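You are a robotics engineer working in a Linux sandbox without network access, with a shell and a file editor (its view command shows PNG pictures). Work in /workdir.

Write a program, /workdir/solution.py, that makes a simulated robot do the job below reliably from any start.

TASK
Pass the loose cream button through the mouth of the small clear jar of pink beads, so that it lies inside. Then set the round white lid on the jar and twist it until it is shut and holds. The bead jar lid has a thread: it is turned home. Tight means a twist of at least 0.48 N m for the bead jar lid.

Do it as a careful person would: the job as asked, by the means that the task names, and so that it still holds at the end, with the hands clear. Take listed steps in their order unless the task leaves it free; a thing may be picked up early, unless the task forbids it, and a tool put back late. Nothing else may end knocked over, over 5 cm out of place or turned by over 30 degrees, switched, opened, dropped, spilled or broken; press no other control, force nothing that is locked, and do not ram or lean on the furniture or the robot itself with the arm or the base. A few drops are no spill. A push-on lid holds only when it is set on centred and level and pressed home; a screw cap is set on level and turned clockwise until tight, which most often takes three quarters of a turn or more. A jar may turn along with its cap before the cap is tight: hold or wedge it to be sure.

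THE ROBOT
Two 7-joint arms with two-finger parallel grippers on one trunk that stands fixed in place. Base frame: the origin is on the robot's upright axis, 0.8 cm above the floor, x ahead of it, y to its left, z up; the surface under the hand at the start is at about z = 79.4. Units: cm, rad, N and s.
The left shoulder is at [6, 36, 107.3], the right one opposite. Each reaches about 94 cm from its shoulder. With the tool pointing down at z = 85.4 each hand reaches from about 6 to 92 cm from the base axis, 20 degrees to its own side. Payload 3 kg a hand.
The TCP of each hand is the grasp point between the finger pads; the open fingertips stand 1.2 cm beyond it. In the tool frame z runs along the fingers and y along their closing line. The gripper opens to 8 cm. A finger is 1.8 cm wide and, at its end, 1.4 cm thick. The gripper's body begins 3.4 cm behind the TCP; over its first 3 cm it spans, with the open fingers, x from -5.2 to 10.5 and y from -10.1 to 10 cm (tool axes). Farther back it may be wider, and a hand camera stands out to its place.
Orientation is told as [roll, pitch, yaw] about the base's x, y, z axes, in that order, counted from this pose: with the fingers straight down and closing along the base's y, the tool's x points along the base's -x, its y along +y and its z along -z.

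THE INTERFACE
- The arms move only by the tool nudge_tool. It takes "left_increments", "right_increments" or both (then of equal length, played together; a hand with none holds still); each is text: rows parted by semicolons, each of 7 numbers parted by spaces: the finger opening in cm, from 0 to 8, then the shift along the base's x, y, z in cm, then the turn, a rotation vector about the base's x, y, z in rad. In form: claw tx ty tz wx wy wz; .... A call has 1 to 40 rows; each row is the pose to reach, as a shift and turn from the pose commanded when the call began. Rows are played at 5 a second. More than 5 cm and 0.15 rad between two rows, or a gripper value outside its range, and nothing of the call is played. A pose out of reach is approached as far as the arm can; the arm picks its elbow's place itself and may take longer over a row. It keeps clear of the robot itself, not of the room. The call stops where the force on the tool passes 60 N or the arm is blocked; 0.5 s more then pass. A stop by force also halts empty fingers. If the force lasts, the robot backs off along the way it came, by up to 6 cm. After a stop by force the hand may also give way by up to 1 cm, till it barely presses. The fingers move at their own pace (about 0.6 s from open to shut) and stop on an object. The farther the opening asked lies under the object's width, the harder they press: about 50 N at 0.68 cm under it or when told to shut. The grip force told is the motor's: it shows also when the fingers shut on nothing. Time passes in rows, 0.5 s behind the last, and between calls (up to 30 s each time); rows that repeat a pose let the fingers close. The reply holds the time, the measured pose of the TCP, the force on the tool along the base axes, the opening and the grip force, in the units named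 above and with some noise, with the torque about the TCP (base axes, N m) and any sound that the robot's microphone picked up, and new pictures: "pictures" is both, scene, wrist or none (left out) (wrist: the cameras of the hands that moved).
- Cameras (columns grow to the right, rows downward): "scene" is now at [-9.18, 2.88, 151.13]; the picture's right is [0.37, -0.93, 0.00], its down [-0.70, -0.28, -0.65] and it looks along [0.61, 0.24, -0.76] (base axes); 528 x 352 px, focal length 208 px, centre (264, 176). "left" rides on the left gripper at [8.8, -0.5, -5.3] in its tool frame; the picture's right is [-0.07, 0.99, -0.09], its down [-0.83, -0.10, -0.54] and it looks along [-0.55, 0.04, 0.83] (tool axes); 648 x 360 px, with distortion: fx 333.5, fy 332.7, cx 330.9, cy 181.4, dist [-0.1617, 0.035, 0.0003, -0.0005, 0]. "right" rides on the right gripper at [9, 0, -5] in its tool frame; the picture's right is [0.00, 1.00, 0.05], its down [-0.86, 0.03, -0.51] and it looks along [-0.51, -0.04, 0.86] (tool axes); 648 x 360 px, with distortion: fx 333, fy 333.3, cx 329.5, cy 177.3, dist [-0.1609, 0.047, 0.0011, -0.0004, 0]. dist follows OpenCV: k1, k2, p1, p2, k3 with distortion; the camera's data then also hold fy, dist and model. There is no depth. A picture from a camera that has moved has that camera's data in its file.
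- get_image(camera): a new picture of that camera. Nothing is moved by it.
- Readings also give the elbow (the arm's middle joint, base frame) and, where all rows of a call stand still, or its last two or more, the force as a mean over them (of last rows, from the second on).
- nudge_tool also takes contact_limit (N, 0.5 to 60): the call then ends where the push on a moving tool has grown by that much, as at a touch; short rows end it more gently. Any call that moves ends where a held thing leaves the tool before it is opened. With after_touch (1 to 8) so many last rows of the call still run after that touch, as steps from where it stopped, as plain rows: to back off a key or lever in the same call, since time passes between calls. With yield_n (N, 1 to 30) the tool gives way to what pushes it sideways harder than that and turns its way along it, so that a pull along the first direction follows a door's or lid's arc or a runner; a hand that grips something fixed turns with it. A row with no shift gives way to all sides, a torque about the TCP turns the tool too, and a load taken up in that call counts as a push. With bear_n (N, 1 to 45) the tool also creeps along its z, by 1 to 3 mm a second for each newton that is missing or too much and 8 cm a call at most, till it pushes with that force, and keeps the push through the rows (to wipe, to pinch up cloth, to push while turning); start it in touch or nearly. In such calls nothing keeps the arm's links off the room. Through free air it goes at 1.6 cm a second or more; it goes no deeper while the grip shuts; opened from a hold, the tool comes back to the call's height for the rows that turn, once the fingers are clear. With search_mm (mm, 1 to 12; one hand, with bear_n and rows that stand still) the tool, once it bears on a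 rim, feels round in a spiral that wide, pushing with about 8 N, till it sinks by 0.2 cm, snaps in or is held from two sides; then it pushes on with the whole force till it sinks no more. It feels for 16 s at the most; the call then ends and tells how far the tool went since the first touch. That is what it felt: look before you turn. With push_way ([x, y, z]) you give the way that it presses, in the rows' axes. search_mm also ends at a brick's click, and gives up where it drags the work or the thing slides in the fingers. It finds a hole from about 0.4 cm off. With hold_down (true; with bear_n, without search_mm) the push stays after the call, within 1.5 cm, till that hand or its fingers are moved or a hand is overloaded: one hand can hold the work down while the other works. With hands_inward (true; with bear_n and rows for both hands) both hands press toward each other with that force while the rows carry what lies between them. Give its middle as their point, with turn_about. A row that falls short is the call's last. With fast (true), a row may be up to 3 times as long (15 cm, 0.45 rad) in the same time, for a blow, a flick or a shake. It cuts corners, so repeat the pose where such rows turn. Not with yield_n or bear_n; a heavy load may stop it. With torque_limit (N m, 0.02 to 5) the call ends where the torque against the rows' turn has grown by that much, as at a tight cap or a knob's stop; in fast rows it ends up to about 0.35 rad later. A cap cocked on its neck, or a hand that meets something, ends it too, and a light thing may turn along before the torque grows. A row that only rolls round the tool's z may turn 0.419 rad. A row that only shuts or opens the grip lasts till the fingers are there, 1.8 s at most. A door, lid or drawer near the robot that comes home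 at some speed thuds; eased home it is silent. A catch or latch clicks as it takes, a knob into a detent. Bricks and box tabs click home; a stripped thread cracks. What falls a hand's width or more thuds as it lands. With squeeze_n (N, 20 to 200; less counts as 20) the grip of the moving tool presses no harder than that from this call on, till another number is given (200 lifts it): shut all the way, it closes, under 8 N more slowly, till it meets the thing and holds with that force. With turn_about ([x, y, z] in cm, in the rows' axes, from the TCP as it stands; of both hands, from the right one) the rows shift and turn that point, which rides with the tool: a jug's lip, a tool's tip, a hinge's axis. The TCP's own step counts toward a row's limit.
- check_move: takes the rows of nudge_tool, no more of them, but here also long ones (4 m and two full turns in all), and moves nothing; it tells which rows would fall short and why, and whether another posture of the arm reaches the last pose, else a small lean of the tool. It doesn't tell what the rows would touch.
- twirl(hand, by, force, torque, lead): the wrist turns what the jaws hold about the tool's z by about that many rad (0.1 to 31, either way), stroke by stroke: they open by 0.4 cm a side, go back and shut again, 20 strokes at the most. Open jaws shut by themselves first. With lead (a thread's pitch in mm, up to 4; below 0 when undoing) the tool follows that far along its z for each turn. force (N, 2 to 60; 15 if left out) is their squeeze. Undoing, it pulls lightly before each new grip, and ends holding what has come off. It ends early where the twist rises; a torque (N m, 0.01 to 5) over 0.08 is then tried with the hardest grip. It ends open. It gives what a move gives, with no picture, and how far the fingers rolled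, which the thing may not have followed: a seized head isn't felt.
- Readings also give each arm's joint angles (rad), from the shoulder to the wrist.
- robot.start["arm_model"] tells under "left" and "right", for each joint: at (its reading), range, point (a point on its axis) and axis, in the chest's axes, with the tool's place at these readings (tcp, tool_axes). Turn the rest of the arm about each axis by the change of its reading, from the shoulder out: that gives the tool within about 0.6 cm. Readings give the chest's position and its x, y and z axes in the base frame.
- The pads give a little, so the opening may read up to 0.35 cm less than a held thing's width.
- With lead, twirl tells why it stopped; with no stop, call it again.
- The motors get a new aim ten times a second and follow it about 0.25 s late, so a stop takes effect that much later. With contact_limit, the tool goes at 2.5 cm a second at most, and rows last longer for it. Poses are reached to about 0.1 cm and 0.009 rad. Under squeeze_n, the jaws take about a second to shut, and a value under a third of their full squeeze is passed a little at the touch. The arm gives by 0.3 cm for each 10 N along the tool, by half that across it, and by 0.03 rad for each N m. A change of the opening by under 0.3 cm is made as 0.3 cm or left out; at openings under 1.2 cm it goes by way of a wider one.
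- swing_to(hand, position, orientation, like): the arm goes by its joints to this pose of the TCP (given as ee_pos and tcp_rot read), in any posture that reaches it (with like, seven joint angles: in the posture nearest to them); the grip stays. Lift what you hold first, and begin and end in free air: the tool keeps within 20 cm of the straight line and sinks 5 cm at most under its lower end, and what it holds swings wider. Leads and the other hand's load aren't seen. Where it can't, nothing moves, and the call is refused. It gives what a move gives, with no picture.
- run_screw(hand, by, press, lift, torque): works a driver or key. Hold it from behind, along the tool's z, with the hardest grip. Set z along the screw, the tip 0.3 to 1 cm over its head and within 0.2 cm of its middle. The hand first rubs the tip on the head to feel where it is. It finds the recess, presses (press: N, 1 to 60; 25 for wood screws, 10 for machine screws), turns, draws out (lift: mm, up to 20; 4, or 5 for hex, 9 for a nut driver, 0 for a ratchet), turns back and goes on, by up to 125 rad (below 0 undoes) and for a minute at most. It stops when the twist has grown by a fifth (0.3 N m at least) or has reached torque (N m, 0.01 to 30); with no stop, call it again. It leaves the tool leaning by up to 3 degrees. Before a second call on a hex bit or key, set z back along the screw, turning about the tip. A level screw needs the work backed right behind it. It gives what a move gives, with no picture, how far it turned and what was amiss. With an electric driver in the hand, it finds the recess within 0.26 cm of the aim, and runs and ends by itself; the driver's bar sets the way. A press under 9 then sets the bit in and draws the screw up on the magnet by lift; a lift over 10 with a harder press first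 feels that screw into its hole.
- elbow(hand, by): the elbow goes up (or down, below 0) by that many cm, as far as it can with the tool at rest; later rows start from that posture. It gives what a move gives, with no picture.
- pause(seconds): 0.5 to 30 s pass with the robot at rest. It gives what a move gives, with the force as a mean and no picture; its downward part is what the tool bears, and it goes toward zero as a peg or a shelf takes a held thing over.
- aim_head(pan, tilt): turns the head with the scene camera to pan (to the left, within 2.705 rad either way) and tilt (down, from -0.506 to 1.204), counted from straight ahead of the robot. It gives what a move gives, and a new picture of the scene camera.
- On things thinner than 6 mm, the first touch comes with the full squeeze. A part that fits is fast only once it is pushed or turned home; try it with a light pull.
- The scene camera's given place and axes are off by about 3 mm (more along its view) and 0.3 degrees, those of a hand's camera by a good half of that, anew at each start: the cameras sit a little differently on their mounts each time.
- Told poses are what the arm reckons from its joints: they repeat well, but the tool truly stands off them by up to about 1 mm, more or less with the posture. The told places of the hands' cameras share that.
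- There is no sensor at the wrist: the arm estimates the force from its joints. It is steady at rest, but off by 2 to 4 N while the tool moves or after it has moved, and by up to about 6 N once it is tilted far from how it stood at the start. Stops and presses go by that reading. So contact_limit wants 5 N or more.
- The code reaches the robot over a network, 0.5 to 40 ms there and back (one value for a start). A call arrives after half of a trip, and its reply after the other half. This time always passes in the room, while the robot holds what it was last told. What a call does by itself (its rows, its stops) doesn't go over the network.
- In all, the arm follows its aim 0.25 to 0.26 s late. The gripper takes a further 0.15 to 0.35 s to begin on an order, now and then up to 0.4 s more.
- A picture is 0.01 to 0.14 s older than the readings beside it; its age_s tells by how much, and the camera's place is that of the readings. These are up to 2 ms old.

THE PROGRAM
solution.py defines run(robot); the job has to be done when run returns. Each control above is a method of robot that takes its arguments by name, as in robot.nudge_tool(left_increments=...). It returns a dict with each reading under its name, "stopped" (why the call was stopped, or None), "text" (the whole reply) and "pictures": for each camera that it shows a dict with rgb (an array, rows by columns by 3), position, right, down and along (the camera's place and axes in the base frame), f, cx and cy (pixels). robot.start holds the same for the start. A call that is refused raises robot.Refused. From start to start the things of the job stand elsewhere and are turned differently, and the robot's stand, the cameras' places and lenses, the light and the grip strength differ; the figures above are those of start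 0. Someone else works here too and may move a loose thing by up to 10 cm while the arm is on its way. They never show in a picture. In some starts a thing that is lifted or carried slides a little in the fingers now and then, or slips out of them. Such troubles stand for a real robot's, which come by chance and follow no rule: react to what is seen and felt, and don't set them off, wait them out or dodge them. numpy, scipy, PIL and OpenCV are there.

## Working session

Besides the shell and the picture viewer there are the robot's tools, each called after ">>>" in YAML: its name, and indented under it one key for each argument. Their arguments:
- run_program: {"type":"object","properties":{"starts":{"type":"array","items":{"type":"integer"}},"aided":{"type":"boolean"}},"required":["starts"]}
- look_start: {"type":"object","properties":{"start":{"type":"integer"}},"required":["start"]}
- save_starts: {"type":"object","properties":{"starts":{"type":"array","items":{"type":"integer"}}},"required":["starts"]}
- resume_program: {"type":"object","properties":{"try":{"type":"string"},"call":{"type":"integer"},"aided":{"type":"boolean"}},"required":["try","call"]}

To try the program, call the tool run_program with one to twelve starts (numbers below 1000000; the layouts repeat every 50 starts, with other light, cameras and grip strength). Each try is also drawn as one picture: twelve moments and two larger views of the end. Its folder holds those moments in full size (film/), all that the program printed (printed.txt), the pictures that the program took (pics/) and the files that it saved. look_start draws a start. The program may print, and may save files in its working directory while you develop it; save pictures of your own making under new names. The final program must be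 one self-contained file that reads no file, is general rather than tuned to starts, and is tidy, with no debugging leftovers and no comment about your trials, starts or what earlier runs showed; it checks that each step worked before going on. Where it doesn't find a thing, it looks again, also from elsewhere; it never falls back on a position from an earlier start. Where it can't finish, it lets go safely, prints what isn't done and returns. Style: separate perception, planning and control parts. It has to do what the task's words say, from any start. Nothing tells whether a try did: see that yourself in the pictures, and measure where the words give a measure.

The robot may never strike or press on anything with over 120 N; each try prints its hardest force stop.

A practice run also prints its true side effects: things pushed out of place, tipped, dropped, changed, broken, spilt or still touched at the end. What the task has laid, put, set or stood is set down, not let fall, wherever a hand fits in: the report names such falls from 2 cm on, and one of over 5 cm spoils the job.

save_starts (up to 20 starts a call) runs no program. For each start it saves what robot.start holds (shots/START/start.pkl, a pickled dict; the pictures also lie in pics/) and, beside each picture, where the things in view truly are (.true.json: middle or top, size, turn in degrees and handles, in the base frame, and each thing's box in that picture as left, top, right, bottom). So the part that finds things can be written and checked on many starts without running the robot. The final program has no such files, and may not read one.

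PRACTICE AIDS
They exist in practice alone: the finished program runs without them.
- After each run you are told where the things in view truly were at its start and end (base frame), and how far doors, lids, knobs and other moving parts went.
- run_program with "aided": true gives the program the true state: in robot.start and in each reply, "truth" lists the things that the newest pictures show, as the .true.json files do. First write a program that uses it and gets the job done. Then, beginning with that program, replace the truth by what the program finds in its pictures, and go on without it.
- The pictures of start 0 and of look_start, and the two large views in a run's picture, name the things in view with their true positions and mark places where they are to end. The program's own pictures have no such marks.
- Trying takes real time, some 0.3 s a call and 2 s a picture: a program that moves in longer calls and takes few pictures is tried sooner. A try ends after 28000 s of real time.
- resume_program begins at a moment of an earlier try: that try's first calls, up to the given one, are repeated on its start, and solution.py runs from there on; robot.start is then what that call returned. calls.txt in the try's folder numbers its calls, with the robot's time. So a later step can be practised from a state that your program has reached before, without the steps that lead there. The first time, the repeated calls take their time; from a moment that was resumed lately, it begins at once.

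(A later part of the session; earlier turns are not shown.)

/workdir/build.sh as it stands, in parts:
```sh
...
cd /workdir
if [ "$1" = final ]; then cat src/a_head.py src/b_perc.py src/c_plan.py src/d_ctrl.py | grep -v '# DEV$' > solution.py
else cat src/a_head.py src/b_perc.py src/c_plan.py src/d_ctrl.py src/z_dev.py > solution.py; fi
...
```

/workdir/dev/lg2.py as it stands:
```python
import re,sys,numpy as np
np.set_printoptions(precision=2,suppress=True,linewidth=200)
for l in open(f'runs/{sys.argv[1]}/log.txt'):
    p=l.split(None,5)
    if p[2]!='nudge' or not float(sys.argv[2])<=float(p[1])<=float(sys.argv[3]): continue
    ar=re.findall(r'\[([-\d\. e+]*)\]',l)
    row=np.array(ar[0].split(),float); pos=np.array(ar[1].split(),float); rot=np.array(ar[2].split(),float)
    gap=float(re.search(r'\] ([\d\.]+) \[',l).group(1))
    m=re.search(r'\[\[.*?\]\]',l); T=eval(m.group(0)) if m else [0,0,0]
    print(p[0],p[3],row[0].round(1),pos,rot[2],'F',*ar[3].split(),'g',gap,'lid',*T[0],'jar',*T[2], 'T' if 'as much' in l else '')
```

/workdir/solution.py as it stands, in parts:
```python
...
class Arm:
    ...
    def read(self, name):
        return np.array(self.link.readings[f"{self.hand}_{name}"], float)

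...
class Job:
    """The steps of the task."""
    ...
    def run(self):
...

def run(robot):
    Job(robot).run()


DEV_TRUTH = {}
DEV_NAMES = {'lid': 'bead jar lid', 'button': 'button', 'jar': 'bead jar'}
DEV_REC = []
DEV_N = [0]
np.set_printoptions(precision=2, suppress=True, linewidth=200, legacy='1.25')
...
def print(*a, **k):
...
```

```bash
cd /workdir && cat src/c_plan.py; cat src/z_dev.py | head -100; ls runs | tail -30
```

```text
# =============================================================================
# Planning
# =============================================================================

class Build:
    """The shape and the range of one arm's hand."""

    def __init__(self, hand, start, tcp, tool_axes):
        model, camera = start["arm_model"][hand], start["pictures"][hand]
        self.side = 1 if hand == "left" else -1
        self.shoulder = np.add(start["chest position"], model["point"][0])
        self.easy_posture = [*model["at"][:6], 0.0]
        self.wrist_range = sorted(self.side * np.array(model["range"][6]))
        self.lens = (camera["position"] - tcp) @ tool_axes
        sight = camera["along"] @ tool_axes
        self.camera_tilt = float(np.arctan2(-sight[0], sight[2]))
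        housing = self.lens - 1.45 * sight
        sway = Rotation.from_euler("y", -self.camera_tilt)
        self.body = np.vstack([
            self._box((-2.1, -10.2, -10.5), (2.1, 10.2, -3.4)),         # gripper
            self._box((-5.2, -1.5, -8.0), (-2.1, 1.5, -4.5)),           # plug
            self._box((-4.6, -9.5, -14.0), (4.6, 9.5, -10.5)),          # flange
            self._box((-6.0, -12.0, -28.0), (6.0, 12.0, -14.0), 2.0),   # wrist
            housing + sway.apply(self._box((-1.6,) * 3, (1.6,) * 3)),   # camera
            np.linspace((3.0, 0.0, -8.3), housing + (0, 0, 1), 8)])     # its bracket

    @staticmethod
    def _box(low, high, step=1.1):
        sides = [np.linspace(a, b, int(np.ceil((b - a) / step)) + 1) for a, b in zip(low, high)]
        return np.array(list(product(*sides)))

    def shape(self, opening):
        """Points that fill the hand, in the tool frame."""
        finger = np.vstack([self._box((-PAD_HALF_WIDTH, 0, -1.5), (PAD_HALF_WIDTH, 1.5, FINGERTIP)),
                            self._box((-1.1, 0, -3.4), (1.1, 2.6, -1.5))]) + (0, opening / 2, 0)
        return np.vstack([self.body, finger, finger * (1, -1, 1)])

    @staticmethod
    def plug_drop(lean):
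        """How far the gripper's plug hangs below the TCP when the hand lies nearly flat."""
        return 5.2 * np.sin(lean) - 4.5 * np.cos(lean)

    def lean_range(self, height):
        """The least and the greatest lean at which the hand clears a table so far below its TCP."""
        leans = [lean for lean in np.arange(-0.9, 1.3, 0.01)
                 if Pose(height * UP, 0.0, lean).to_base(self.body)[:, 2].min() > 0.25]
        return leans[0], leans[-1]

    def bearing(self, xy):
        """The yaw at which the wrist is at ease over a place."""
        return float(np.arctan2(xy[1] - self.shoulder[1], xy[0] - self.shoulder[0]))

    def yaws(self, xy):
        """The yaws that the wrist allows over a place, fingers down."""
        return self.bearing(xy) + np.arange(self.wrist_range[0] + 0.5, self.wrist_range[1] - 0.5, 0.15)

    def strain(self, places):
        """How ill it suits the arm to work over these places: too far out, or too close in."""
        reach = np.linalg.norm(np.atleast_2d(places) - self.shoulder[:2], axis=1)
        return 0.02 * reach.max() + 0.5 * max(reach.max() - 72.0, 0.0) + 0.5 * max(33.0 - reach.min(), 0.0)

    def looking_from(self, eye, yaw, tilt):
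        """The pose whose camera is at `eye` and looks `tilt` ahead of straight down."""
        return Pose.placing(self.lens, eye, yaw, self.camera_tilt - tilt)


def clearance(points, things):
    """The least distance between the points and the things."""
    least = np.inf
    for thing in things:
        aside = np.linalg.norm(points[:, :2] - thing.xy, axis=1) - thing.radius
        above = points[:, 2] - thing.top
        outside = np.hypot(np.maximum(aside, 0), np.maximum(above, 0))
        least = min(least, (outside + np.minimum(np.maximum(aside, above), 0)).min())
    return float(least)


def rise_to_clear(shape, poses, scene):
    """By how much the poses must rise for the hand to pass over everything."""
    points = np.vstack([pose.to_base(shape) for pose in poses])
    floor = np.full(len(points), scene.table + CROSSING_HEIGHT)
    for thing in scene.obstacles():
        over = np.linalg.norm(points[:, :2] - thing.xy, axis=1) < thing.radius + 3.0
        floor[over] = np.maximum(floor[over], thing.top + 2.0)
    return max(0.0, float((floor - points[:, 2]).max()))


def route(shape, start, goal, scene):
    """Corners of a way to `goal`: straight up, across over everything, straight down."""
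    ends = [pose.shifted(UP * rise_to_clear(shape, [pose], scene)) for pose in (start, goal)]
    rise = rise_to_clear(shape, ends[0].steps_to(ends[1], 2.0, 0.15), scene)
    return [pose.shifted(UP * rise) for pose in ends] + [goal]


def rest_pose(build):
    return Pose(np.array([36.0, 48.0 * build.side, 118.0]), 0.0)


def drawn_back(build, pose, scene):
    """A pose high over the table and not far out, from which the arm can swing freely."""
    too_far = max(level_distance(pose.position, build.shoulder) - 60.0, 0.0)
    nearer = pose.shifted(-too_far * heading(build.bearing(pose.position)))
    return nearer.at_height(max(pose.position[2], scene.table + 24.0))


def survey_poses(builds, shift):
    """Poses of both hands from which their cameras cover the work area."""
    stations = ((30, 0.35, 42, -42), (30, 0.35, 15, -15), (48, 0.2, 2, -48), (48, 0.2, 30, -24))
    return [[build.looking_from(np.array([x, left if build.side > 0 else right, 122.0]) + shift, 0.0, tilt)
             for build in builds] for x, tilt, left, right in stations]


def top_grasps(build, thing, scene, leans=GRASP_LEANS):
    """Poses for taking a flat thing from above, the best first, as (merit, pose)."""
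    shape, obstacles = build.shape(thing.opening), scene.beside(thing)
    tips = thing.top - min(thing.height, LID_GRIP_DEPTH)
    grasps = []
    for yaw, lean in product(build.yaws(thing.xy), leans):
        # Leaning fingers reach down with the corners of their pads only.
        contact = np.array([-0.5 - 0.4 * lean if lean else 0.0, 0.0, FINGERTIP])
        pose = Pose.placing(contact, at(thing.xy, tips), yaw, lean)
        pose = pose.shifted((tips - pose.fingertip_height) * UP)
        room = clearance(pose.to_base(shape), obstacles)
        if room > 0.15:
            grasps.append((min(room, 2.0) - 3.0 * lean - 0.2 * abs(yaw - build.bearing(thing.xy)), pose))
    return sorted(grasps, key=lambda grasp: -grasp[0])


def merit_as_carrier(build, thing, scene):
    """How well an arm can take a thing and bring it to the jar."""
    grasps = top_grasps(build, thing, scene)
    return (grasps[0][0] if grasps else -3.0) - build.strain(np.linspace(thing.xy, scene.jar.xy, 12))


def turnover_strokes(build, lid):
    """Two quarter turns that stand a lid on its edge and lay it down on its other face.

    Each is a list of poses from the grip to the release, for a lid at the origin and a yaw of 0.
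    """
    offset = 1.0    # from the lid's middle to the TCP, along the lid's axis
    flat, on_edge, aloft = lid.height / 2 + offset, lid.radius, lid.radius + 1.5
    (flat_least, flat_most), (edge_least, edge_most) = build.lean_range(flat), build.lean_range(on_edge)
    ends = [(Pose(flat * UP, 0.0, flat_least),
             Pose(at((offset, 0.0), on_edge), 0.0, min(flat_least + np.pi / 2, edge_most))),
            (Pose(at((-offset, 0.0), on_edge), 0.0, edge_least),
             Pose(flat * UP, 0.0, min(edge_least + np.pi / 2, flat_most)))]
    return [[first, first.at_height(aloft), last.at_height(aloft), last] for first, last in ends]


def transposed(poses, origin, yaw):
    """Poses that are laid out for the origin and a yaw of 0, brought to another place and yaw."""
    turn = Rotation.from_euler("z", yaw)
    return [Pose(origin + turn.apply(pose.position), yaw, pose.lean) for pose in poses]


def turnover_spots(build, scene):
    """Places on the table with room for turning the lid over, the best first, as (spot, yaw, poses)."""
    shape, poses = build.shape(WIDE_OPEN), sum(turnover_strokes(build, scene.lid), [])
    options = []
    for aside, swing in product(np.arange(-28.0, 29.0, 4.0), np.arange(-0.6, 0.61, 0.3)):
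        spot, yaw = at(scene.middle + (0.0, aside), scene.table), build.side * (np.pi / 2 + swing)
        way = transposed(poses, spot, yaw)
        room = clearance(np.vstack([pose.to_base(shape) for pose in way]), [scene.jar, *scene.glasses])
        if room > 1.0:
            options.append((min(room, 4.0) / 2 - abs(swing) - 0.02 * abs(aside) - build.strain(spot[:2]),
                            spot, yaw, way))
    return [option[1:] for option in sorted(options, key=lambda option: -option[0])]


def yaws_over_jar(build, scene):
    """The yaws, in rising order, at which a hand on top of the jar is clear of the glasses."""
    shape, jar = build.shape(WIDE_OPEN), scene.jar
    return [yaw for yaw in build.yaws(jar.xy)
            if clearance(Pose(at(jar.xy, jar.top), yaw).to_base(shape), scene.glasses) > 1.0]


def free_yaw(build, near, scene):
    return min(yaws_over_jar(build, scene) or [near], key=lambda yaw: abs(yaw - near))


def turning_arc(build, scene):
    """First and last yaw of the longest clockwise turn that a hand can make on top of the jar."""
    bearing = build.bearing(scene.jar.xy)
    yaws = np.array([yaw for yaw in yaws_over_jar(build, scene) if abs(yaw - bearing) < 1.6])
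    arc = max(np.split(yaws, np.nonzero(np.diff(yaws) > 0.2)[0] + 1), key=len)
    return (arc[-1], arc[0]) if len(arc) else (bearing, bearing)


@dataclass
class SideGrasp:
    """A grasp on the jar or on its lid by a hand that comes in from the side."""
    yaw: float
    lean: float
    short: float    # how far the TCP stays short of the jar's axis
    z: float

    def poses(self, axis, turned=0.0):
        """Where the approach begins and where it ends."""
        outward = np.sign(self.lean) * heading(self.yaw + turned)
        grasp = Pose(at(axis, self.z) + self.short * outward, self.yaw + turned, self.lean)
        return [grasp.shifted(4.5 * outward + 2.0 * UP), grasp]


def tightening_grasps(holder, twister, scene):
    """Grasps on the jar and on its lid from opposite sides, as (merit, hold, twist)."""
    axis, lid = scene.jar.xy, scene.lid
    twist_z = lid.top - lid.height / 2 + 0.85   # the pads' lowest corners are on the lid
    # The holding hand lies as flat as it can between the table and the other hand's fingers.
    for hold_lean in (1.22, 1.17, 1.12):
        hold_z = scene.table + 0.65 + holder.plug_drop(hold_lean)
        most_skew = np.clip((twist_z - hold_z - 2.5) / 1.6, 0.0, 0.5) - TWIST_STROKE / 2
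        if most_skew > 0.05:
            break
    options = []
    for swing, skew in product(np.arange(-0.9, 0.91, 0.15), (-most_skew, 0.0, most_skew)):
        yaw = holder.side * (np.pi / 2 + swing)
        hold = SideGrasp(yaw, hold_lean, 0.45, hold_z)
        twist = SideGrasp(yaw + holder.side * skew, -0.87, 0.33, twist_z)
        twist_poses = twist.poses(axis, TWIST_STROKE / 2) + twist.poses(axis, -TWIST_STROKE / 2)
        points = np.vstack([pose.to_base(holder.shape(WIDE_OPEN)) for pose in hold.poses(axis)]
                           + [pose.to_base(twister.shape(WIDE_OPEN)) for pose in twist_poses])
        room = clearance(points, scene.glasses)
        # A wrist is at ease when its hand lies across the arm, not along it.
        across = (holder.side * (hold.yaw - holder.bearing(axis)),
                  holder.side * (twist.yaw - twister.bearing(axis)))
        strain = 0.5 * (across[0] - 2.0) ** 2 + 2.0 * min(across[1] - 1.2, 0.0) ** 2
        if room > 0.8:
            options.append((min(room, 4.0) / 2 - strain - abs(skew) - 0.3 * abs(swing), hold, twist))
    return options


DEV_TRUTH = {}
DEV_NAMES = {'lid': 'bead jar lid', 'button': 'button', 'jar': 'bead jar'}
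DEV_REC = []
DEV_N = [0]
np.set_printoptions(precision=2, suppress=True, linewidth=200, legacy='1.25')


import builtins
def print(*a, **k):
    if 'file' in k:
        return builtins.print(*a, **k)
    with open('dev.txt', 'a') as f:
        builtins.print(*a, **k, file=f)
    if isinstance(a[0], str) and (a[0][0].isalpha() or a[0].startswith('   !!')):
        builtins.print(*a, **k)


def dev_reply(control, arguments, reply):
    t = reply.get('truth')
    if t:
        t = t if isinstance(t, list) else t['things']
        for x in t:
            if 'centre' in x and x['name'] in DEV_NAMES.values():
                DEV_TRUTH[x['name']] = x
    extra = [x for x in reply['text'].split('\n') if any(w in x for w in ('sound', 'heard', 'thud', 'crack', 'click', 'left the', 'slid'))]
    if extra:
        print('   !!', reply.get('clock'), extra)
    hand = arguments.get('hand') or arguments.get('camera') or ('left' if 'left_increments' in arguments else 'right')
    rows = arguments.get(hand + '_increments', '').split(';')
    DEV_N[0] += 1
    if control not in ('pause', 'get_image'):
        with open('log.txt', 'a') as f:
            print(DEV_N[0], reply.get('clock'), control[:5], hand[0], len(rows), np.array(rows[-1].split(), float), {k: v for k, v in arguments.items() if k in ('contact_limit', 'bear_n', 'squeeze_n', 'search_mm')} or '', '->',
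                  *[np.array(reply.get(f'{hand}_{k}')) for k in ('ee_pos', 'tcp_rot', 'contact_force', 'finger_gap', 'joint angles')], (reply['stopped'] or '')[:130],
                  [DEV_TRUTH[n]['centre'] for n in DEV_NAMES.values() if n in DEV_TRUTH],
                  [x[:300] for x in reply['text'].split('\n') if not x.startswith(('left_', 'right_', 'clock', 'chest', 'head', 'left joints', 'right joints', 'stopped', 'truth', 'every row'))] or '', file=f)
    if control == 'check_move' and 'every row is in reach' not in reply['text']:
        print('   check:', reply['text'][:160].replace('\n', ' '))


def dev_check(tag, thing, extra=None):
    t = DEV_TRUTH.get(DEV_NAMES[thing.kind])
    if t:
        print('  ', tag, thing.kind, 'err', thing.xy - t['centre'][:2], 'dia', round(2 * thing.radius, 2), t['size'], 'z', round(thing.foot, 2), round(thing.top, 2), t['foot_top_z'], extra)
    else:
        print('  ', tag, thing.kind, thing.xy, 'dia', round(2 * thing.radius, 2), 'z', round(thing.foot, 2), round(thing.top, 2), extra)


DEV_MODES = {}
DEV_COUNT = {}


def dev_event(name):
    """The fault to inject at this event, if any."""
    DEV_COUNT[name] = DEV_COUNT.get(name, 0) + 1
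    if 'bead jar' not in DEV_TRUTH:
        return None
    c = DEV_TRUTH['bead jar']['centre']
    for xy, mode in DEV_MODES.items():
        if level_distance(xy, c) < 0.9 and (name, DEV_COUNT[name]) in mode:
            print('   !! inject', name, DEV_COUNT[name])
            return mode[name, DEV_COUNT[name]]


def dev_offset():
    return np.array(dev_event('offset') or (0.0, 0.0))


def dev_flip(job, arm):
    """Turn the lid on its back, to try the recovery."""
    if dev_event('flip'):
        ready = job.lid_lies_ready
        job.lid_lies_ready = lambda arm: ready(arm) and False
        try:
            job.right_lid(arm, job.take_lid(arm, job.reach_for(arm, job.scene.lid)))
        finally:
            del job.lid_lies_ready


def dev_faults():
    locate, play = Job.locate, Arm.play
    def new_locate(self, arm, thing):
        locate(self, arm, thing)
        shift = dev_event('locate ' + thing.kind)
        if shift:
            thing.xy = thing.xy + shift
    def new_play(self, poses, **options):
        r = play(self, poses, **options)
        if self.holding and dev_event('carry lid' if self.gap > 4 else 'carry button'):
            self.link.call('nudge_tool', **{self.hand + '_increments': '; '.join([f'{self.gap + 0.5} 0 0 0 0 0 0'] * 3)})
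            self.link.call('nudge_tool', **{self.hand + '_increments': '; '.join(['0 0 0 0 0 0 0'] * 3)})
            return 'injected: the held thing left the tool'
        return r
    Job.locate, Arm.play = new_locate, new_play


def dev_wrap():
    import pickle, copy
023_start25
023_start27
023_start33
023_start7
024_start14
025_start4
026_start11
026_start12
026_start5
026_start50
026_start8
026_start9
028_start11
028_start5
028_start50
028_start8
029_start55
029_start58
029_start59
029_start61
030_start55
030_start59
031_start110
031_start115
031_start116
031_start121
031_start122
031_start123
031_start124
032_start123
```

```bash
cd /workdir && python - <<'E'
s=open('solution.py').read()
s=s.replace("""def run(robot):
    job = Job(robot)
    arm = job.arms[1]""","""def run(robot):
    pics = {}
    for h in ('left', 'right'):
        pics[h] = robot.get_image(camera=h)['pictures'][h]
    robot.start['pictures'] = pics
    print(list(robot.start))
    job = Job(robot)
    arm = job.arms[1]""")
open('solution.py','w').write(s)
E
tail -28 solution.py | head -12; sed -n 110,135p runs/031_start123/calls.txt | cut -c1-200; cat dev/base.py | head -40
```

```text
dev_wrap()
dev_faults()


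def run(robot):
    pics = {}
    for h in ('left', 'right'):
        pics[h] = robot.get_image(camera=h)['pictures'][h]
    robot.start['pictures'] = pics
    print(list(robot.start))
110 146.5 s nudge_tool
111 147.5 s pause
112 147.5 s get_image
113 148.3 s nudge_tool
114 149.0 s nudge_tool
115 149.7 s nudge_tool
116 153.1 s nudge_tool
117 154.7 s nudge_tool
118 155.8 s nudge_tool
119 157.1 s nudge_tool
120 158.2 s pause
121 158.2 s get_image
122 159.5 s nudge_tool
123 160.5 s pause
124 160.5 s get_image
125 163.2 s nudge_tool
126 164.3 s nudge_tool
127 165.8 s nudge_tool
128 167.2 s nudge_tool
129 167.9 s nudge_tool
130 168.6 s nudge_tool
131 169.6 s pause
132 169.6 s get_image
133 171.1 s nudge_tool
134 172.2 s pause
135 172.2 s get_image
import numpy as np, cv2, pickle
from scipy.spatial.transform import Rotation as Ro
np.set_printoptions(precision=2,suppress=True,linewidth=200)
DOWN=np.diag([-1.,1,-1])
def rz(a): return Ro.from_rotvec([0,0,a]).as_matrix()
def ry(a): return Ro.from_rotvec([0,a,0]).as_matrix()
def att(yaw,lean=0.0):
    # lean>0 raises the camera side
    return rz(yaw)@ry(lean)@DOWN
class Bot:
    def __init__(s,robot):
        s.r=robot; s.last=robot.start; s.n=0
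    def pose(s,h):
        return np.array(s.last[h+'_ee_pos']),Ro.from_euler('xyz',s.last[h+'_tcp_rot']).as_matrix()@DOWN
    def gap(s,h): return s.last[h+'_finger_gap']
    def rows(s,h,p,R,gap,step=4.0,ang=0.13):
        p0,R0=s.pose(h)
        d=np.zeros(3) if p is None else np.array(p)-p0
        w=np.zeros(3) if R is None else Ro.from_matrix(R@R0.T).as_rotvec()
        n=int(max(1,np.ceil(np.linalg.norm(d)/step),np.ceil(np.linalg.norm(w)/ang)))
        return '; '.join(' '.join('%.4f'%v for v in [gap,*(d*k/n),*(w*k/n)]) for k in range(1,n+1))
    def go(s,h,p,R,gap,step=4.0,ang=0.13,**kw):
        s.last=s.r.nudge_tool(**{h+'_increments':s.rows(h,p,R,gap,step,ang)},**kw)
        s.say(h); return s.last
    def raw(s,h,rows,**kw):
        s.last=s.r.nudge_tool(**{h+'_increments':'; '.join(' '.join('%.4f'%v for v in r) for r in rows)},**kw)
        s.say(h); return s.last
    def swing(s,h,p,R,**kw):
        s.last=s.r.swing_to(hand=h,position=[float(v) for v in p],orientation=[float(v) for v in Ro.from_matrix(R@DOWN).as_euler('xyz')],**kw)
        s.say(h); return s.last
    def say(s,h):
        l=s.last
        print(l['clock'],h,l[h+'_ee_pos'],l[h+'_tcp_rot'],'F',l[h+'_contact_force'],'T',l[h+'_ft_torque'],'gap',l[h+'_finger_gap'],l[h+'_grasp_force'],'q',l[h+'_joint angles'],'STOP:',l['stopped'],[x for x in l['text'].split('\n') if not x.startswith(('left_','right_','clock','chest','head','left joints','right joints','stopped'))])
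    def pic(s,c,tag=None):
        r=s.r.get_image(camera=c); p=r['pictures'][c]
        return p
def truth(d):
    return {t['name']:t for t in d['truth'] if 'centre' in t} if isinstance(d['truth'],list) else {t['name']:t for t in d['truth']['things'] if 'centre' in t}
```

```bash
cd /workdir && ls shots | head -40 | tr '\n' ' '; python - <<'E'
import pickle, numpy as np
d=pickle.load(open('/workdir/shots/1/start.pkl','rb'))
m={h:{k:np.array(v).tolist() for k,v in d['arm_model'][h].items()} for h in ('left','right')}
s=open('solution.py').read()
s=s.replace("    print(list(robot.start))\n","    robot.start.setdefault('arm_model', %r)\n    robot.start.setdefault('chest position', [0,0,107.3])\n"%m)
open('solution.py','w').write(s)
E
python dev/lg2.py 031_start123 140 200 | cut -c1-220
```

```text
0 1 10 100 101 102 104 105 106 107 108 109 11 110 111 112 113 114 115 116 117 118 119 12 120 13 14 15 16 17 18 19 2 20 21 22 23 24 25 26 107 r 6.6 [ 60.33 -14.98  71.4 ] 0.59 F 1.9 1.8 -0.2 g 6.61 lid 60.3 -15.0 70.4 jar 58.2 -1.3 72.9 
108 r 0.0 [ 60.32 -14.98  71.39] 0.59 F 1.3 1.4 -0.7 g 4.72 lid 60.3 -15.0 70.4 jar 58.2 -1.3 72.9 
109 r 0.0 [58.17 -1.31 80.63] 0.65 F -0.2 0.5 -1.1 g 4.7 lid 58.2 -1.3 79.7 jar 58.2 -1.3 72.9 
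110 r 0.0 [58.12 -1.29 78.66] 0.66 F -0.9 -0.9 -0.7 g 4.7 lid 58.1 -1.3 77.7 jar 58.2 -1.3 72.9 
113 r 0.0 [58.21 -1.34 78.67] 0.66 F -0.1 -0.4 -1.8 g 4.7 lid 58.2 -1.4 77.7 jar 58.2 -1.3 72.9 
114 r 0.0 [58.21 -1.32 78.68] 0.66 F -0.2 -0.4 -1.8 g 4.7 lid 58.2 -1.3 77.7 jar 58.2 -1.3 72.9 
115 r 0.0 [58.12 -1.22 78.69] 0.66 F -0.6 0.1 -1.8 g 4.7 lid 58.1 -1.2 77.7 jar 58.2 -1.3 72.9 
116 r 0.0 [58.16 -1.24 76.96] 0.66 F 1.8 -2. 1.2 g 4.7 lid 58.2 -1.3 76.0 jar 58.2 -1.3 73.0 T
117 r 4.8 [58.16 -1.25 76.93] 0.65 F 0.9 -2.3 0. g 4.81 lid 58.2 -1.3 76.0 jar 58.2 -1.3 72.9 
118 r 5.1 [58.16 -1.25 76.93] 0.65 F 1.1 -2.3 0.3 g 5.09 lid 58.3 -1.4 76.0 jar 58.3 -1.4 72.9 
119 r 5.5 [58.17 -1.25 76.93] 0.65 F 1. -2.3 0.1 g 5.51 lid 58.5 -1.6 76.0 jar 58.5 -1.5 72.9 
122 r 6.7 [58.17 -1.26 76.92] 0.65 F 1.1 -2.2 0.1 g 6.7 lid 58.8 -2.0 76.0 jar 58.8 -2.0 72.9 
125 r 0.0 [58.19 -1.27 76.92] 0.65 F 1.1 -2.3 0. g 4.73 lid 58.3 -1.2 76.0 jar 58.3 -1.3 72.9 
126 r 4.8 [58.19 -1.27 76.92] 0.65 F 0.9 -2.4 -0.1 g 4.73 lid 58.3 -1.2 76.0 jar 58.3 -1.3 72.9 
127 r 5.1 [58.19 -1.27 76.91] 0.65 F 1.1 -2.4 -0.2 g 5.13 lid 58.4 -1.4 76.0 jar 58.4 -1.4 72.9 
128 r 5.5 [58.19 -1.27 76.91] 0.65 F 1. -2.5 -0.1 g 5.53 lid 58.5 -1.6 76.0 jar 58.5 -1.6 72.9 
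129 r 5.5 [58.43 -1.07 76.9 ] 0.65 F 0.7 -3.5 -1. g 5.53 lid 58.7 -1.3 76.0 jar 58.7 -1.4 72.9 
130 r 5.5 [58.27 -1.26 76.98] 0.66 F 1.6 -1.3 -1.6 g 5.53 lid 58.6 -1.5 76.0 jar 58.6 -1.6 73.0 
133 r 6.7 [58.26 -1.27 76.97] 0.66 F 1.6 -1.3 -1.5 g 6.73 lid 58.9 -2.0 76.0 jar 59.0 -2.1 73.0 
136 r 0.0 [58.26 -1.28 76.95] 0.65 F 0.9 -0.2 0. g 4.72 lid 58.4 -1.2 76.0 jar 58.4 -1.3 73.0 
137 r 4.8 [58.26 -1.28 76.95] 0.65 F 0.9 -0.2 -0.2 g 4.72 lid 58.4 -1.2 76.0 jar 58.4 -1.3 73.0 
138 r 5.1 [58.26 -1.28 76.95] 0.65 F 0.9 -0.3 -0.2 g 5.11 lid 58.5 -1.4 76.0 jar 58.5 -1.4 73.0 
139 r 5.5 [58.26 -1.28 76.95] 0.65 F 1.1 -0.2 -0.1 g 5.53 lid 58.6 -1.5 76.0 jar 58.6 -1.6 73.0 
140 r 5.5 [58.7  -0.92 76.95] 0.66 F 0.5 -2. -0.1 g 5.53 lid 59.0 -1.2 76.0 jar 59.1 -1.2 73.0 
141 r 5.5 [58.33 -1.29 76.93] 0.66 F 1.8 -0.5 -0.6 g 5.53 lid 58.6 -1.5 76.0 jar 58.7 -1.6 73.0 
144 r 6.7 [58.32 -1.26 76.94] 0.66 F 1.3 0. -0.9 g 6.73 lid 59.0 -2.0 76.0 jar 59.0 -2.0 73.0 
147 r 0.0 [58.34 -1.27 76.95] 0.66 F 1.6 -0.1 0.1 g 4.72 lid 58.4 -1.2 76.0 jar 58.5 -1.3 73.0 
148 r 4.8 [58.34 -1.27 76.95] 0.66 F 1.7 -0.1 0. g 4.72 lid 58.4 -1.2 76.0 jar 58.5 -1.3 73.0 
149 r 5.1 [58.35 -1.28 76.96] 0.66 F 1.7 -0.4 0.2 g 5.11 lid 58.5 -1.4 76.0 jar 58.6 -1.4 73.0 
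150 r 5.5 [58.22 -1.27 76.95] 0.66 F 1.9 -0.2 -0.2 g 5.53 lid 58.6 -1.5 76.0 jar 58.6 -1.5 73.0 
151 r 5.5 [58.89 -0.76 76.94] 0.66 F 1. -0.1 0. g 5.53 lid 59.0 -1.1 76.0 jar 59.0 -1.1 72.9 
152 r 5.5 [58.2  -1.29 76.95] 0.66 F 1.6 -0.6 -0.5 g 5.53 lid 58.9 -1.1 76.0 jar 58.9 -1.1 72.9 
155 r 6.7 [58.21 -1.28 76.96] 0.66 F 1.5 -0.4 -0.5 g 6.71 lid 58.9 -1.1 76.0 jar 58.9 -1.1 72.9 
158 r 6.7 [58.19 -1.32 77.98] 0.66 F 0.3 0.8 0.1 g 6.71 lid 58.9 -1.1 76.0 jar 58.9 -1.1 72.9 
159 r 6.7 [58.21 -1.16 78.95] 0.65 F 0.8 -0.1 -1.2 g 6.71 lid 58.9 -1.1 76.0 jar 58.9 -1.1 72.9 
```

>>> resume_program:
  try: "031_start123"
  call: 119
  aided: true

```text
start 123: the program ran to its end; ended at 177 s after 31 calls; force stops 0; side effects: the hand isn't clear of bead jar/cap; picture: runs/033_start123/film.png
truly, at the start (base frame, cm): button middle [64.6, 12.4, 70.1], turned -82.0 degrees; bead jar top [58.2, -1.3, 70.3], turned -175.0 degrees; bead jar middle [58.2, -1.3, 72.9], turned -175.0 degrees; bead jar lid middle [60.3, -15.0, 70.4], turned -93.0 degrees; stamp positioner lid middle [82.7, -35.7, 70.9], turned to -0.0 degrees (shut 0.0, open 174.0); round greeting stamp middle [82.9, -34.3, 70.6], turned 96.0 degrees; stamp positioner middle [83.5, -35.7, 70.4], turned -84.0 degrees; red ink pad lid middle [76.2, -51.7, 71.3], turned to -0.0 degrees (shut 0.0, open 118.0); red ink pad middle [76.3, -51.6, 70.5], turned -57.0 degrees; garden stamp case middle [76.4, 41.4, 70.4], turned -82.0 degrees
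truly, at the end (base frame, cm): button middle [58.7, -1.1, 72.8], turned 6.0 degrees; bead jar top [58.5, -1.5, 70.3], turned -168.0 degrees; bead jar middle [58.5, -1.5, 72.9], turned -168.0 degrees; bead jar lid middle [58.5, -1.5, 76.0], turned -90.0 degrees; grid paper pad middle [84.4, 5.7, 70.3], turned -84.0 degrees; December stamp middle [89.2, 5.2, 70.9], turned -125.0 degrees; month stamp case spine middle [92.5, -2.0, 71.1], turned to -0.0 degrees (shut 0.0, open 90.0); craft mat middle [92.9, 4.7, 70.0], turned -84.0 degrees; tea stamp case lid middle [90.2, 19.2, 71.6], turned to -0.0 degrees (shut 0.0, open 90.0); season stamp sheet middle [96.0, 3.1, 71.5], turned 55.0 degrees; month stamp sheet middle [95.9, 3.0, 70.7], turned -125.0 degrees; cardstock liner middle [95.9, 3.0, 70.5], turned -125.0 degrees; tea stamp case sleeve middle [90.2, 19.6, 71.8], turned to -0.0 degrees (shut 0.0, open 5.0); month stamp case middle [96.0, 3.2, 71.5], turned 55.0 degrees; tea stamp case middle [90.2, 19.6, 70.8], turned -84.0 degrees; month stamp case lid middle [96.2, 3.4, 70.7], turned to -0.0 degrees (shut 0.0, open 90.0)
truly, parts that move: stamp positioner lid turns from 0 (shut) to 174 (open) degrees: -0 at the start, -0 to -0 on the way, -0 at the end; red ink pad lid turns from 0 (shut) to 118 (open) degrees: -0 at the start, -0 to -0 on the way, -0 at the end; month stamp case spine turns from 0 (shut) to 90 (open) degrees: -0 at the start, -0 to -0 on the way, -0 at the end; tea stamp case lid turns from 0 (shut) to 90 (open) degrees: -0 at the start, -0 to -0 on the way, -0 at the end; tea stamp case sleeve turns from 0 (shut) to 5 (open) degrees: -0 at the start, -0 to -0 on the way, -0 at the end; month stamp case sleeve turns from 0 (shut) to 5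 (open) degrees: 0 at the start, 0 to 0 on the way, 0 at the end; month stamp case lid turns from 0 (shut) to 90 (open) degrees: -0 at the start, -0 to -0 on the way, -0 at the end; tea stamp case spine turns from 0 (shut) to 90 (open) degrees: -0 at the start, -0 to -0 on the way, -0 at the end
start 5.51 [58.18 -1.28 76.92] lid in hand [-0.06 -0.45  0.92] F [ 1.1 -2.3  0.1]
down False 5.51 [58.2  -1.32 76.48] lid in hand [-0.13 -0.33  0.48] F [-0.1 -1.8  0.4]
open 6.1 [58.2  -1.32 76.48] lid in hand [-0.13 -0.33  0.48] F [-0.1 -1.7  0.3]
open+down 6.89 [58.21 -1.31 75.99] lid in hand [-0.11 -0.33 -0.01] F [ 0.9 -0.7  0.4]
open 7.51 [58.21 -1.31 75.99] lid in hand [-0.11 -0.33 -0.01] F [ 0.9 -0.6  0.3]
up 7.51 [58.21 -1.29 76.44] lid in hand [-0.1  -0.34  0.44] F [ 1.5 -1.4 -3. ]
up 7.51 [58.17 -1.28 76.94] lid in hand [-0.13 -0.37  0.94] F [ 0.6 -1.2 -2.7]
up 7.51 [58.18 -1.28 77.47] lid in hand [-0.12 -0.37  1.47] F [ 0.6 -0.1 -1.7]
up 7.51 [58.18 -1.28 77.97] lid in hand [-0.12 -0.37  1.97] F [ 0.8  0.2 -3.2]
up 7.51 [58.13 -1.28 78.47] lid in hand [-0.15 -0.4   2.47] F [ 1.4  0.9 -2.9]
```

>>> resume_program:
  try: "023_start14"
  call: 135
  aided: true

```text
start 14: the program ran to its end; ended at 198 s after 31 calls; force stops 0; side effects: the hand isn't clear of bead jar/cap; picture: runs/034_start14/film.png
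truly, at the start (base frame, cm): button middle [56.6, -11.1, 73.6], turned -78.0 degrees; bead jar top [60.9, 17.9, 73.8], turned 46.0 degrees; bead jar middle [60.9, 17.9, 76.5], turned 46.0 degrees; bead jar lid middle [61.8, -20.1, 74.0], turned -98.0 degrees; garden stamp case middle [76.9, 40.7, 73.9], turned -84.0 degrees; garden stamp case spine middle [76.2, 47.9, 73.7], turned to 90.0 degrees (shut 0.0, open 90.0); tea stamp case spine middle [89.9, 24.1, 74.7], turned to -0.0 degrees (shut 0.0, open 90.0); tea stamp case sleeve middle [90.4, 17.7, 75.3], turned to -0.0 degrees (shut 0.0, open 5.0); tea stamp case lid middle [90.4, 17.2, 75.1], turned to -0.0 degrees (shut 0.0, open 90.0); tea stamp case middle [90.4, 17.6, 74.3], turned -86.0 degrees; grid paper pad middle [83.9, 3.5, 73.8], turned -86.0 degrees
truly, at the end (base frame, cm): button middle [60.3, 17.9, 76.4], turned -105.0 degrees; bead jar top [60.4, 17.5, 73.8], turned 42.0 degrees; bead jar middle [60.4, 17.5, 76.5], turned 42.0 degrees; bead jar lid middle [60.4, 17.5, 79.7], turned -168.0 degrees; grid paper pad middle [83.9, 3.5, 73.8], turned -86.0 degrees; garden stamp case middle [76.9, 40.7, 73.9], turned -84.0 degrees; tea stamp case sleeve middle [90.4, 17.7, 75.3], turned to -0.0 degrees (shut 0.0, open 5.0); tea stamp case lid middle [90.4, 17.2, 75.1], turned to -0.0 degrees (shut 0.0, open 90.0); tea stamp case middle [90.4, 17.6, 74.3], turned -86.0 degrees; tea stamp case spine middle [89.9, 24.1, 74.7], turned to -0.0 degrees (shut 0.0, open 90.0); garden stamp case spine middle [76.2, 47.9, 73.7], turned to 90.0 degrees (shut 0.0, open 90.0); craft mat middle [92.7, 2.2, 73.5], turned -86.0 degrees; season stamp sheet middle [95.8, 0.4, 75.1], turned 53.0 degrees;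 month stamp case middle [95.9, 0.5, 75.0], turned 53.0 degrees; month stamp sheet middle [95.8, 0.3, 74.3], turned -127.0 degrees; cardstock liner middle [95.8, 0.3, 74.1], turned -127.0 degrees
truly, parts that move: garden stamp case spine turns from 0 (shut) to 90 (open) degrees: 90 at the start, 90 to 90 on the way, 90 at the end; tea stamp case spine turns from 0 (shut) to 90 (open) degrees: -0 at the start, -0 to -0 on the way, -0 at the end; tea stamp case sleeve turns from 0 (shut) to 5 (open) degrees: -0 at the start, -0 to -0 on the way, -0 at the end; tea stamp case lid turns from 0 (shut) to 90 (open) degrees: -0 at the start, -0 to -0 on the way, -0 at the end; garden stamp case sleeve turns from 0 (shut) to 5 (open) degrees: -0 at the start, -0 to -0 on the way, -0 at the end; garden stamp case lid turns from 0 (shut) to 90 (open) degrees: 90 at the start, 90 to 90 on the way, 90 at the end; month stamp case spine turns from 0 (shut) to 90 (open) degrees: -0 at the start, -0 to -0 on the way, -0 at the end; stamp positioner lid turns from 0 (shut) to 174 (open) degrees: -0 at the start, -0 to -0 on the way, -0 at the end
start 6.38 [60.98 18.03 80.72] lid in hand [ 0.03 -0.79  1.02] F [ 0.  -0.1  2.5]
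down False 6.38 [60.99 18.   80.19] lid in hand [ 0.05 -0.77  0.49] F [-0.7  0.2  2.2]
open 6.99 [60.99 18.   80.19] lid in hand [ 0.05 -0.77  0.49] F [-0.5  0.2  2.1]
open+down 7.8 [60.98 18.   79.7 ] lid in hand [ 0.05 -0.76 -0.  ] F [0.2 1.1 1.9]
open 7.8 [60.98 18.   79.7 ] lid in hand [ 0.05 -0.76 -0.  ] F [0.5 0.9 1.8]
up 7.8 [60.99 17.99 80.21] lid in hand [ 0.06 -0.76  0.51] F [-0.2  1.3  1.4]
up 7.8 [61.   17.98 80.68] lid in hand [ 0.08 -0.76  0.98] F [-1.2  1.3  2.6]
up 7.8 [61.   17.98 81.21] lid in hand [ 0.08 -0.76  1.51] F [-0.4 -0.5  1.7]
up 7.8 [60.99 17.97 81.74] lid in hand [ 0.08 -0.75  2.04] F [0.4 1.4 1.2]
up 7.8 [60.99 17.97 82.21] lid in hand [ 0.08 -0.75  2.51] F [1.3 2.1 0.6]
```

```bash
cd /workdir; python dev/lg2.py 031_start124 150 400 | cut -c1-150 | awk 'NR<=48 || NR>70'; ls runs/031_start124; grep -B3 'clings' runs/0{23,26,28,29,30,31}*/dev.txt | grep -v shift | cut -c1-150 | head -60
```

```text
115 r 0.0 [ 51.56 -10.99  80.  ] 0.43 F 0. 1. 0.5 g 4.94 lid 51.6 -11.0 79.0 jar 51.6 -11.0 75.8 T
116 r 5.0 [ 51.57 -10.99  80.  ] 0.43 F 0.3 1. 0.7 g 4.95 lid 51.6 -11.0 79.0 jar 51.6 -11.0 75.8 
117 r 5.3 [ 51.56 -10.99  80.  ] 0.43 F 0.1 1.1 0.5 g 5.35 lid 51.6 -11.0 79.0 jar 51.6 -11.0 75.8 
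118 r 5.7 [ 51.57 -10.99  80.  ] 0.43 F 0.1 1.1 0.6 g 5.75 lid 51.6 -11.0 79.0 jar 51.6 -11.0 75.8 
121 r 7.0 [ 51.56 -10.99  80.  ] 0.43 F 0.1 1. 0.6 g 6.95 lid 51.6 -11.0 79.0 jar 51.6 -11.0 75.8 
124 r 7.0 [ 51.57 -11.02  81.01] 0.43 F -1.4 0.5 -1.2 g 6.95 lid 51.6 -11.0 79.0 jar 51.6 -11.0 75.8 
125 r 7.0 [ 51.57 -10.99  82.04] 0.43 F -0.7 0.9 -1.2 g 6.95 lid 51.6 -11.0 79.0 jar 51.6 -11.0 75.8 
126 r 0.5 [ 51.58 -10.99  82.03] 0.43 F -0.7 -0.5 0. g 0.58 lid 51.6 -11.0 79.0 jar 51.6 -11.0 75.8 
127 r 0.5 [ 51.63 -10.95  80.84] 0.43 F 0.5 0.1 1.7 g 0.58 lid 51.7 -11.0 79.0 jar 51.7 -11.0 75.8 T
128 r 0.5 [ 51.56 -10.99  81.8 ] 0.43 F 0.6 -0.3 -0.8 g 0.58 lid 51.7 -11.0 79.0 jar 51.7 -11.0 75.8 
131 r 0.5 [ 54.26 -15.87  83.75] -1.06 F -2.4 2. 1.1 g 0.58 lid 51.7 -11.0 79.0 jar 51.7 -11.0 75.8 
134 r 6.8 [ 54.27 -15.86  83.68] -1.07 F -2. 1.6 1.3 g 6.83 lid 51.7 -11.0 79.0 jar 51.7 -11.0 75.8 
135 r 6.8 [ 52.29 -12.17  83.53] 1.32 F -0.6 -1. 0.2 g 6.83 lid 51.7 -11.0 79.0 jar 51.7 -11.0 75.8 
136 r 6.8 [ 51.64 -11.03  83.4 ] 2.08 F -0.6 0.5 0.1 g 6.83 lid 51.7 -11.0 79.0 jar 51.7 -11.0 75.8 
137 r 6.8 [ 51.56 -10.97  79.92] 2.07 F 0.5 1. 1.5 g 6.83 lid 51.7 -11.0 79.0 jar 51.7 -11.0 75.8 
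138 r 0.0 [ 51.58 -10.97  79.91] 2.07 F -0.7 0.1 0.9 g 4.94 lid 51.6 -11.0 79.0 jar 51.6 -11.0 75.8 
139 r 0.0 [ 51.75 -10.93  79.77] 0.07 F 0.6 0.2 11.6 g 4.94 lid 51.7 -11.0 78.9 jar 51.7 -11.0 75.8 
140 r 0.0 [ 51.63 -10.96  79.77] -0.12 F 3. 0.3 14.4 g 4.94 lid 51.6 -11.0 78.9 jar 51.6 -11.0 75.8 
141 r 5.0 [ 51.62 -10.96  79.77] -0.12 F -0.5 1.1 -0.3 g 4.99 lid 51.6 -11.0 78.9 jar 51.6 -11.0 75.8 
142 r 5.3 [ 51.62 -10.96  79.77] -0.12 F -0.4 1. -0.2 g 5.29 lid 51.6 -11.0 78.9 jar 51.6 -11.0 75.8 
143 r 5.7 [ 51.62 -10.96  79.77] -0.12 F -0.5 1. -0.2 g 5.79 lid 51.6 -11.0 78.9 jar 51.6 -11.0 75.8 
146 r 7.0 [ 51.62 -10.96  79.77] -0.12 F -0.5 1. -0.1 g 6.99 lid 51.6 -11.0 78.9 jar 51.6 -11.0 75.8 
149 r 7.0 [ 51.41 -10.96  80.08] -0.12 F 0.6 0.8 -1. g 6.99 lid 51.6 -11.0 78.9 jar 51.6 -11.0 75.8 
150 r 6.8 [ 51.42 -10.96  80.08] -0.12 F 0.4 0.7 -0.9 g 6.99 lid 51.6 -11.0 78.9 jar 51.6 -11.0 75.8 
151 r 6.8 [ 51.61 -11.08  83.38] 2.07 F -1. 0.8 -0.2 g 6.99 lid 51.6 -11.0 78.9 jar 51.6 -11.0 75.8 
152 r 6.8 [ 51.64 -10.9   79.78] 2.08 F 0.3 0.3 0.5 g 6.99 lid 51.6 -11.0 78.9 jar 51.6 -11.0 75.8 
153 r 0.0 [ 51.64 -10.94  79.78] 2.08 F -0.1 -0.3 -0.2 g 4.92 lid 51.7 -11.0 78.9 jar 51.6 -11.0 75.8 
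154 r 0.0 [ 51.78 -10.9   79.67] 0.08 F -1.2 1.6 11.7 g 4.92 lid 51.8 -10.9 78.8 jar 51.8 -10.9 75.8 
155 r 0.0 [ 51.78 -10.91  79.65] -0.12 F 2. 1.3 13.6 g 4.92 lid 51.8 -10.9 78.8 jar 51.8 -10.9 75.8 
156 r 5.0 [ 51.78 -10.91  79.65] -0.12 F 0.5 0.2 -0.2 g 4.97 lid 51.8 -11.0 78.8 jar 51.8 -11.0 75.8 
157 r 5.3 [ 51.78 -10.9   79.66] -0.12 F 0.7 0.4 0. g 5.37 lid 51.8 -11.0 78.8 jar 51.8 -11.0 75.8 
158 r 5.7 [ 51.78 -10.91  79.65] -0.12 F 0.7 0.4 -0.1 g 5.77 lid 51.8 -11.0 78.8 jar 51.8 -11.0 75.8 
161 r 7.0 [ 51.78 -10.91  79.65] -0.12 F 0.7 0.4 -0.2 g 6.97 lid 51.8 -11.0 78.8 jar 51.8 -11.0 75.8 
164 r 7.0 [ 51.5  -11.07  79.9 ] -0.12 F 0.4 2. 0.1 g 6.97 lid 51.8 -11.0 78.8 jar 51.8 -11.0 75.8 
165 r 7.0 [ 51.6  -10.91  81.79] -0.12 F -0.4 -0.1 -0.3 g 6.97 lid 51.8 -11.0 78.8 jar 51.8 -11.0 75.8 
166 r 0.5 [ 51.61 -10.9   81.8 ] -0.12 F -0.9 0.2 -0.7 g 0.47 lid 51.8 -11.0 78.8 jar 51.8 -11.0 75.8 
167 r 0.5 [ 51.7  -10.96  80.58] -0.12 F -1.1 1. 1.3 g 0.47 lid 51.8 -10.9 78.8 jar 51.8 -10.9 75.8 T
168 r 0.5 [ 51.6  -10.98  81.55] -0.12 F -0.6 1.4 -1.8 g 0.47 lid 51.8 -10.9 78.8 jar 51.8 -10.9 75.8 
171 r 0.5 [ 54.36 -15.95  83.74] -1.07 F -2.3 2.4 0.3 g 0.47 lid 51.8 -10.9 78.8 jar 51.8 -10.9 75.8 
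174 r 0.5 [ 54.31 -16.    96.58] -1.07 F -1.1 0.7 1.2 g 0.47 lid 51.8 -10.9 78.8 jar 51.8 -10.9 75.8 
178 l 8.0 [ 36.04  48.02 117.92] 0.0 F -0.2 0.7 -0.6 g 7.97 lid 51.8 -10.9 78.8 jar 51.8 -10.9 75.8 
179 l 8.0 [51.8  -5.87 85.59] 1.57 F -2. -0.1 0.1 g 7.97 lid 51.8 -10.9 78.8 jar 51.8 -10.9 75.8 
180 l 8.0 [51.69 -6.09 78.67] 1.56 F -1.6 0.2 0. g 7.97 lid 51.8 -10.9 78.8 jar 51.8 -10.9 75.8 
183 l 8.0 [ 51.75 -10.45  76.69] 1.57 F 0. 0. -0.3 g 7.97 lid 51.8 -10.9 78.8 jar 51.8 -10.9 75.8 
184 l 0.0 [ 51.75 -10.45  76.69] 1.57 F 0.1 -0.1 -0.4 g 4.85 lid 51.8 -10.9 78.8 jar 51.8 -10.9 75.8 
185 r 8.0 [ 35.97 -48.   117.98] 0.0 F 0. 1.1 0.7 g 7.97 lid 51.8 -10.9 78.8 jar 51.8 -10.9 75.8 
186 r 8.0 [ 52.68 -15.58  87.55] 1.76 F 0.6 1.9 2.4 g 7.97 lid 51.7 -10.9 78.8 jar 51.7 -10.9 75.8 
187 r 8.0 [ 52.57 -15.72  81.59] 1.74 F 0.2 2.8 3.5 g 7.97 lid 51.8 -10.9 78.8 jar 51.8 -10.9 75.8 
210 r 0.0 [ 51.8  -11.26  79.57] 1.74 F 0.9 3.1 1.6 g 4.92 lid 51.7 -10.9 78.7 jar 51.7 -10.9 75.8 
211 r 0.0 [ 51.78 -11.26  79.57] 1.72 F 0.9 2.7 1.6 g 4.92 lid 51.7 -10.9 78.7 jar 51.7 -10.9 75.8 
212 r 0.0 [ 51.78 -11.27  79.57] 1.69 F -0.1 2.2 2.4 g 4.92 lid 51.7 -10.9 78.7 jar 51.7 -10.9 75.8 
213 r 0.0 [ 51.75 -11.27  79.56] 1.66 F -0.3 3.8 1.5 g 4.92 lid 51.7 -10.9 78.7 jar 51.7 -10.9 75.8 
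214 r 0.0 [ 51.73 -11.26  79.58] 1.63 F 1.4 2.4 0.9 g 4.92 lid 51.7 -10.9 78.7 jar 51.7 -10.9 75.8 
215 r 0.0 [ 51.72 -11.25  79.58] 1.62 F 0.8 2. 1.2 g 4.92 lid 51.7 -10.9 78.7 jar 51.7 -10.9 75.8 
216 r 0.0 [ 51.75 -11.23  79.58] 1.62 F -0.8 2.6 1.1 g 4.92 lid 51.7 -10.9 78.7 jar 51.7 -10.9 75.8 
217 r 0.0 [ 51.69 -11.24  79.59] 1.61 F 0.2 2.4 2.4 g 4.92 lid 51.7 -10.9 78.7 jar 51.7 -10.9 75.8 
218 r 0.0 [ 51.71 -11.22  79.58] 1.6 F -0.5 3.2 1.9 g 4.92 lid 51.7 -10.9 78.7 jar 51.7 -10.9 75.8 
219 r 5.0 [ 51.75 -11.22  79.6 ] 1.58 F 0.7 3. 2.1 g 5.0 lid 51.7 -10.9 78.7 jar 51.7 -10.9 75.8 
220 r 5.3 [ 51.75 -11.22  79.59] 1.58 F 0.6 2.2 1.5 g 5.3 lid 51.8 -10.9 78.7 jar 51.8 -10.9 75.8 
221 r 5.7 [ 51.75 -11.22  79.6 ] 1.58 F 0.4 2.4 1.5 g 5.7 lid 51.7 -10.9 78.7 jar 51.8 -10.9 75.8 
222 r 8.0 [ 51.75 -11.22  79.6 ] 1.58 F 0.5 2.3 1.5 g 8.0 lid 51.7 -10.9 78.7 jar 51.8 -10.9 75.8 
223 r 8.0 [ 52.57 -15.65  81.64] 1.75 F -0.7 2.3 2.1 g 8.0 lid 51.8 -10.9 78.7 jar 51.8 -10.9 75.8 
224 l 4.9 [ 51.76 -10.46  76.7 ] 1.57 F -1.6 -0.6 -0.4 g 4.94 lid 51.8 -10.9 78.7 jar 51.8 -10.9 75.8 
225 l 5.2 [ 51.76 -10.46  76.7 ] 1.57 F -1.5 -0.7 -0.4 g 5.24 lid 51.8 -10.9 78.7 jar 51.8 -10.9 75.8 
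226 l 5.6 [ 51.76 -10.46  76.7 ] 1.57 F -1.4 -0.5 -0.3 g 5.64 lid 51.8 -10.9 78.7 jar 51.8 -10.9 75.8 
229 l 6.8 [ 51.76 -10.46  76.7 ] 1.57 F -1.5 -0.6 -0.3 g 6.84 lid 51.8 -10.9 78.7 jar 51.8 -10.9 75.8 
232 l 8.0 [ 51.76 -10.46  76.7 ] 1.57 F -1.5 -0.6 -0.3 g 8.0 lid 51.8 -10.9 78.7 jar 51.8 -10.9 75.8 
233 l 8.0 [51.76 -5.9  78.64] 1.58 F -1.4 0.3 -0.2 g 8.0 lid 51.8 -10.9 78.7 jar 51.8 -10.9 75.8 
236 l 8.0 [50.23 -4.51 96.67] 1.58 F -1.3 0. -1.3 g 8.0 lid 51.8 -10.9 78.7 jar 51.8 -10.9 75.8 
238 r 8.0 [ 52.65 -15.67  96.78] 1.75 F -1.2 2.4 0.6 g 8.0 lid 51.8 -10.9 78.7 jar 51.8 -10.9 75.8 
calls.txt
dev.txt
film
film.png
log.txt
pics
printed.txt
rec.pkl
solution.py
runs/023_start14/dev.txt-   in place jar [-0.15  0.04]
runs/023_start14/dev.txt-   touch [ 0.02  0.03 -0.51]
runs/023_start14/dev.txt:   !! clings
runs/023_start14/dev.txt:   !! clings
runs/023_start14/dev.txt:   !! clings
runs/023_start14/dev.txt:   !! clings
--
runs/029_start61/dev.txt-   in place jar [-0.27  0.16]
runs/029_start61/dev.txt-   touch [0. 0.] [-0.   -0.02 -0.58] [ 0.6 -3.2  2.1]
runs/029_start61/dev.txt:   !! clings
--
runs/030_start55/dev.txt-   in place jar [0.13 0.34]
runs/030_start55/dev.txt-   touch [0. 0.] [ 0.03  0.03 -0.63] [0.2 1.  1.2]
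runs/030_start55/dev.txt:   !! clings
--
runs/031_start110/dev.txt-   locate lid err [0.01 0.08] dia 5.24 [5.5, 5.5, 1.3] z 85.51 86.78 [85.5, 86.7] [ 0.08 -0.08]
runs/031_start110/dev.txt-   stroke [ 0.09  0.07 -0.17] [ 1.  -0.2 12.4]
runs/031_start110/dev.txt:   !! clings
--
runs/031_start123/dev.txt-   in place jar [0.   0.15]
runs/031_start123/dev.txt-   touch [0. 0.] [-0.01  0.06 -0.54] [ 1.8 -2.   1.2]
runs/031_start123/dev.txt:   !! clings
runs/031_start123/dev.txt:   !! clings
runs/031_start123/dev.txt:   !! clings
--
runs/031_start123/dev.txt-   stroke [ 0.    0.12 -0.16] [-1.3  0.3 14. ]
runs/031_start123/dev.txt:   !! clings
```

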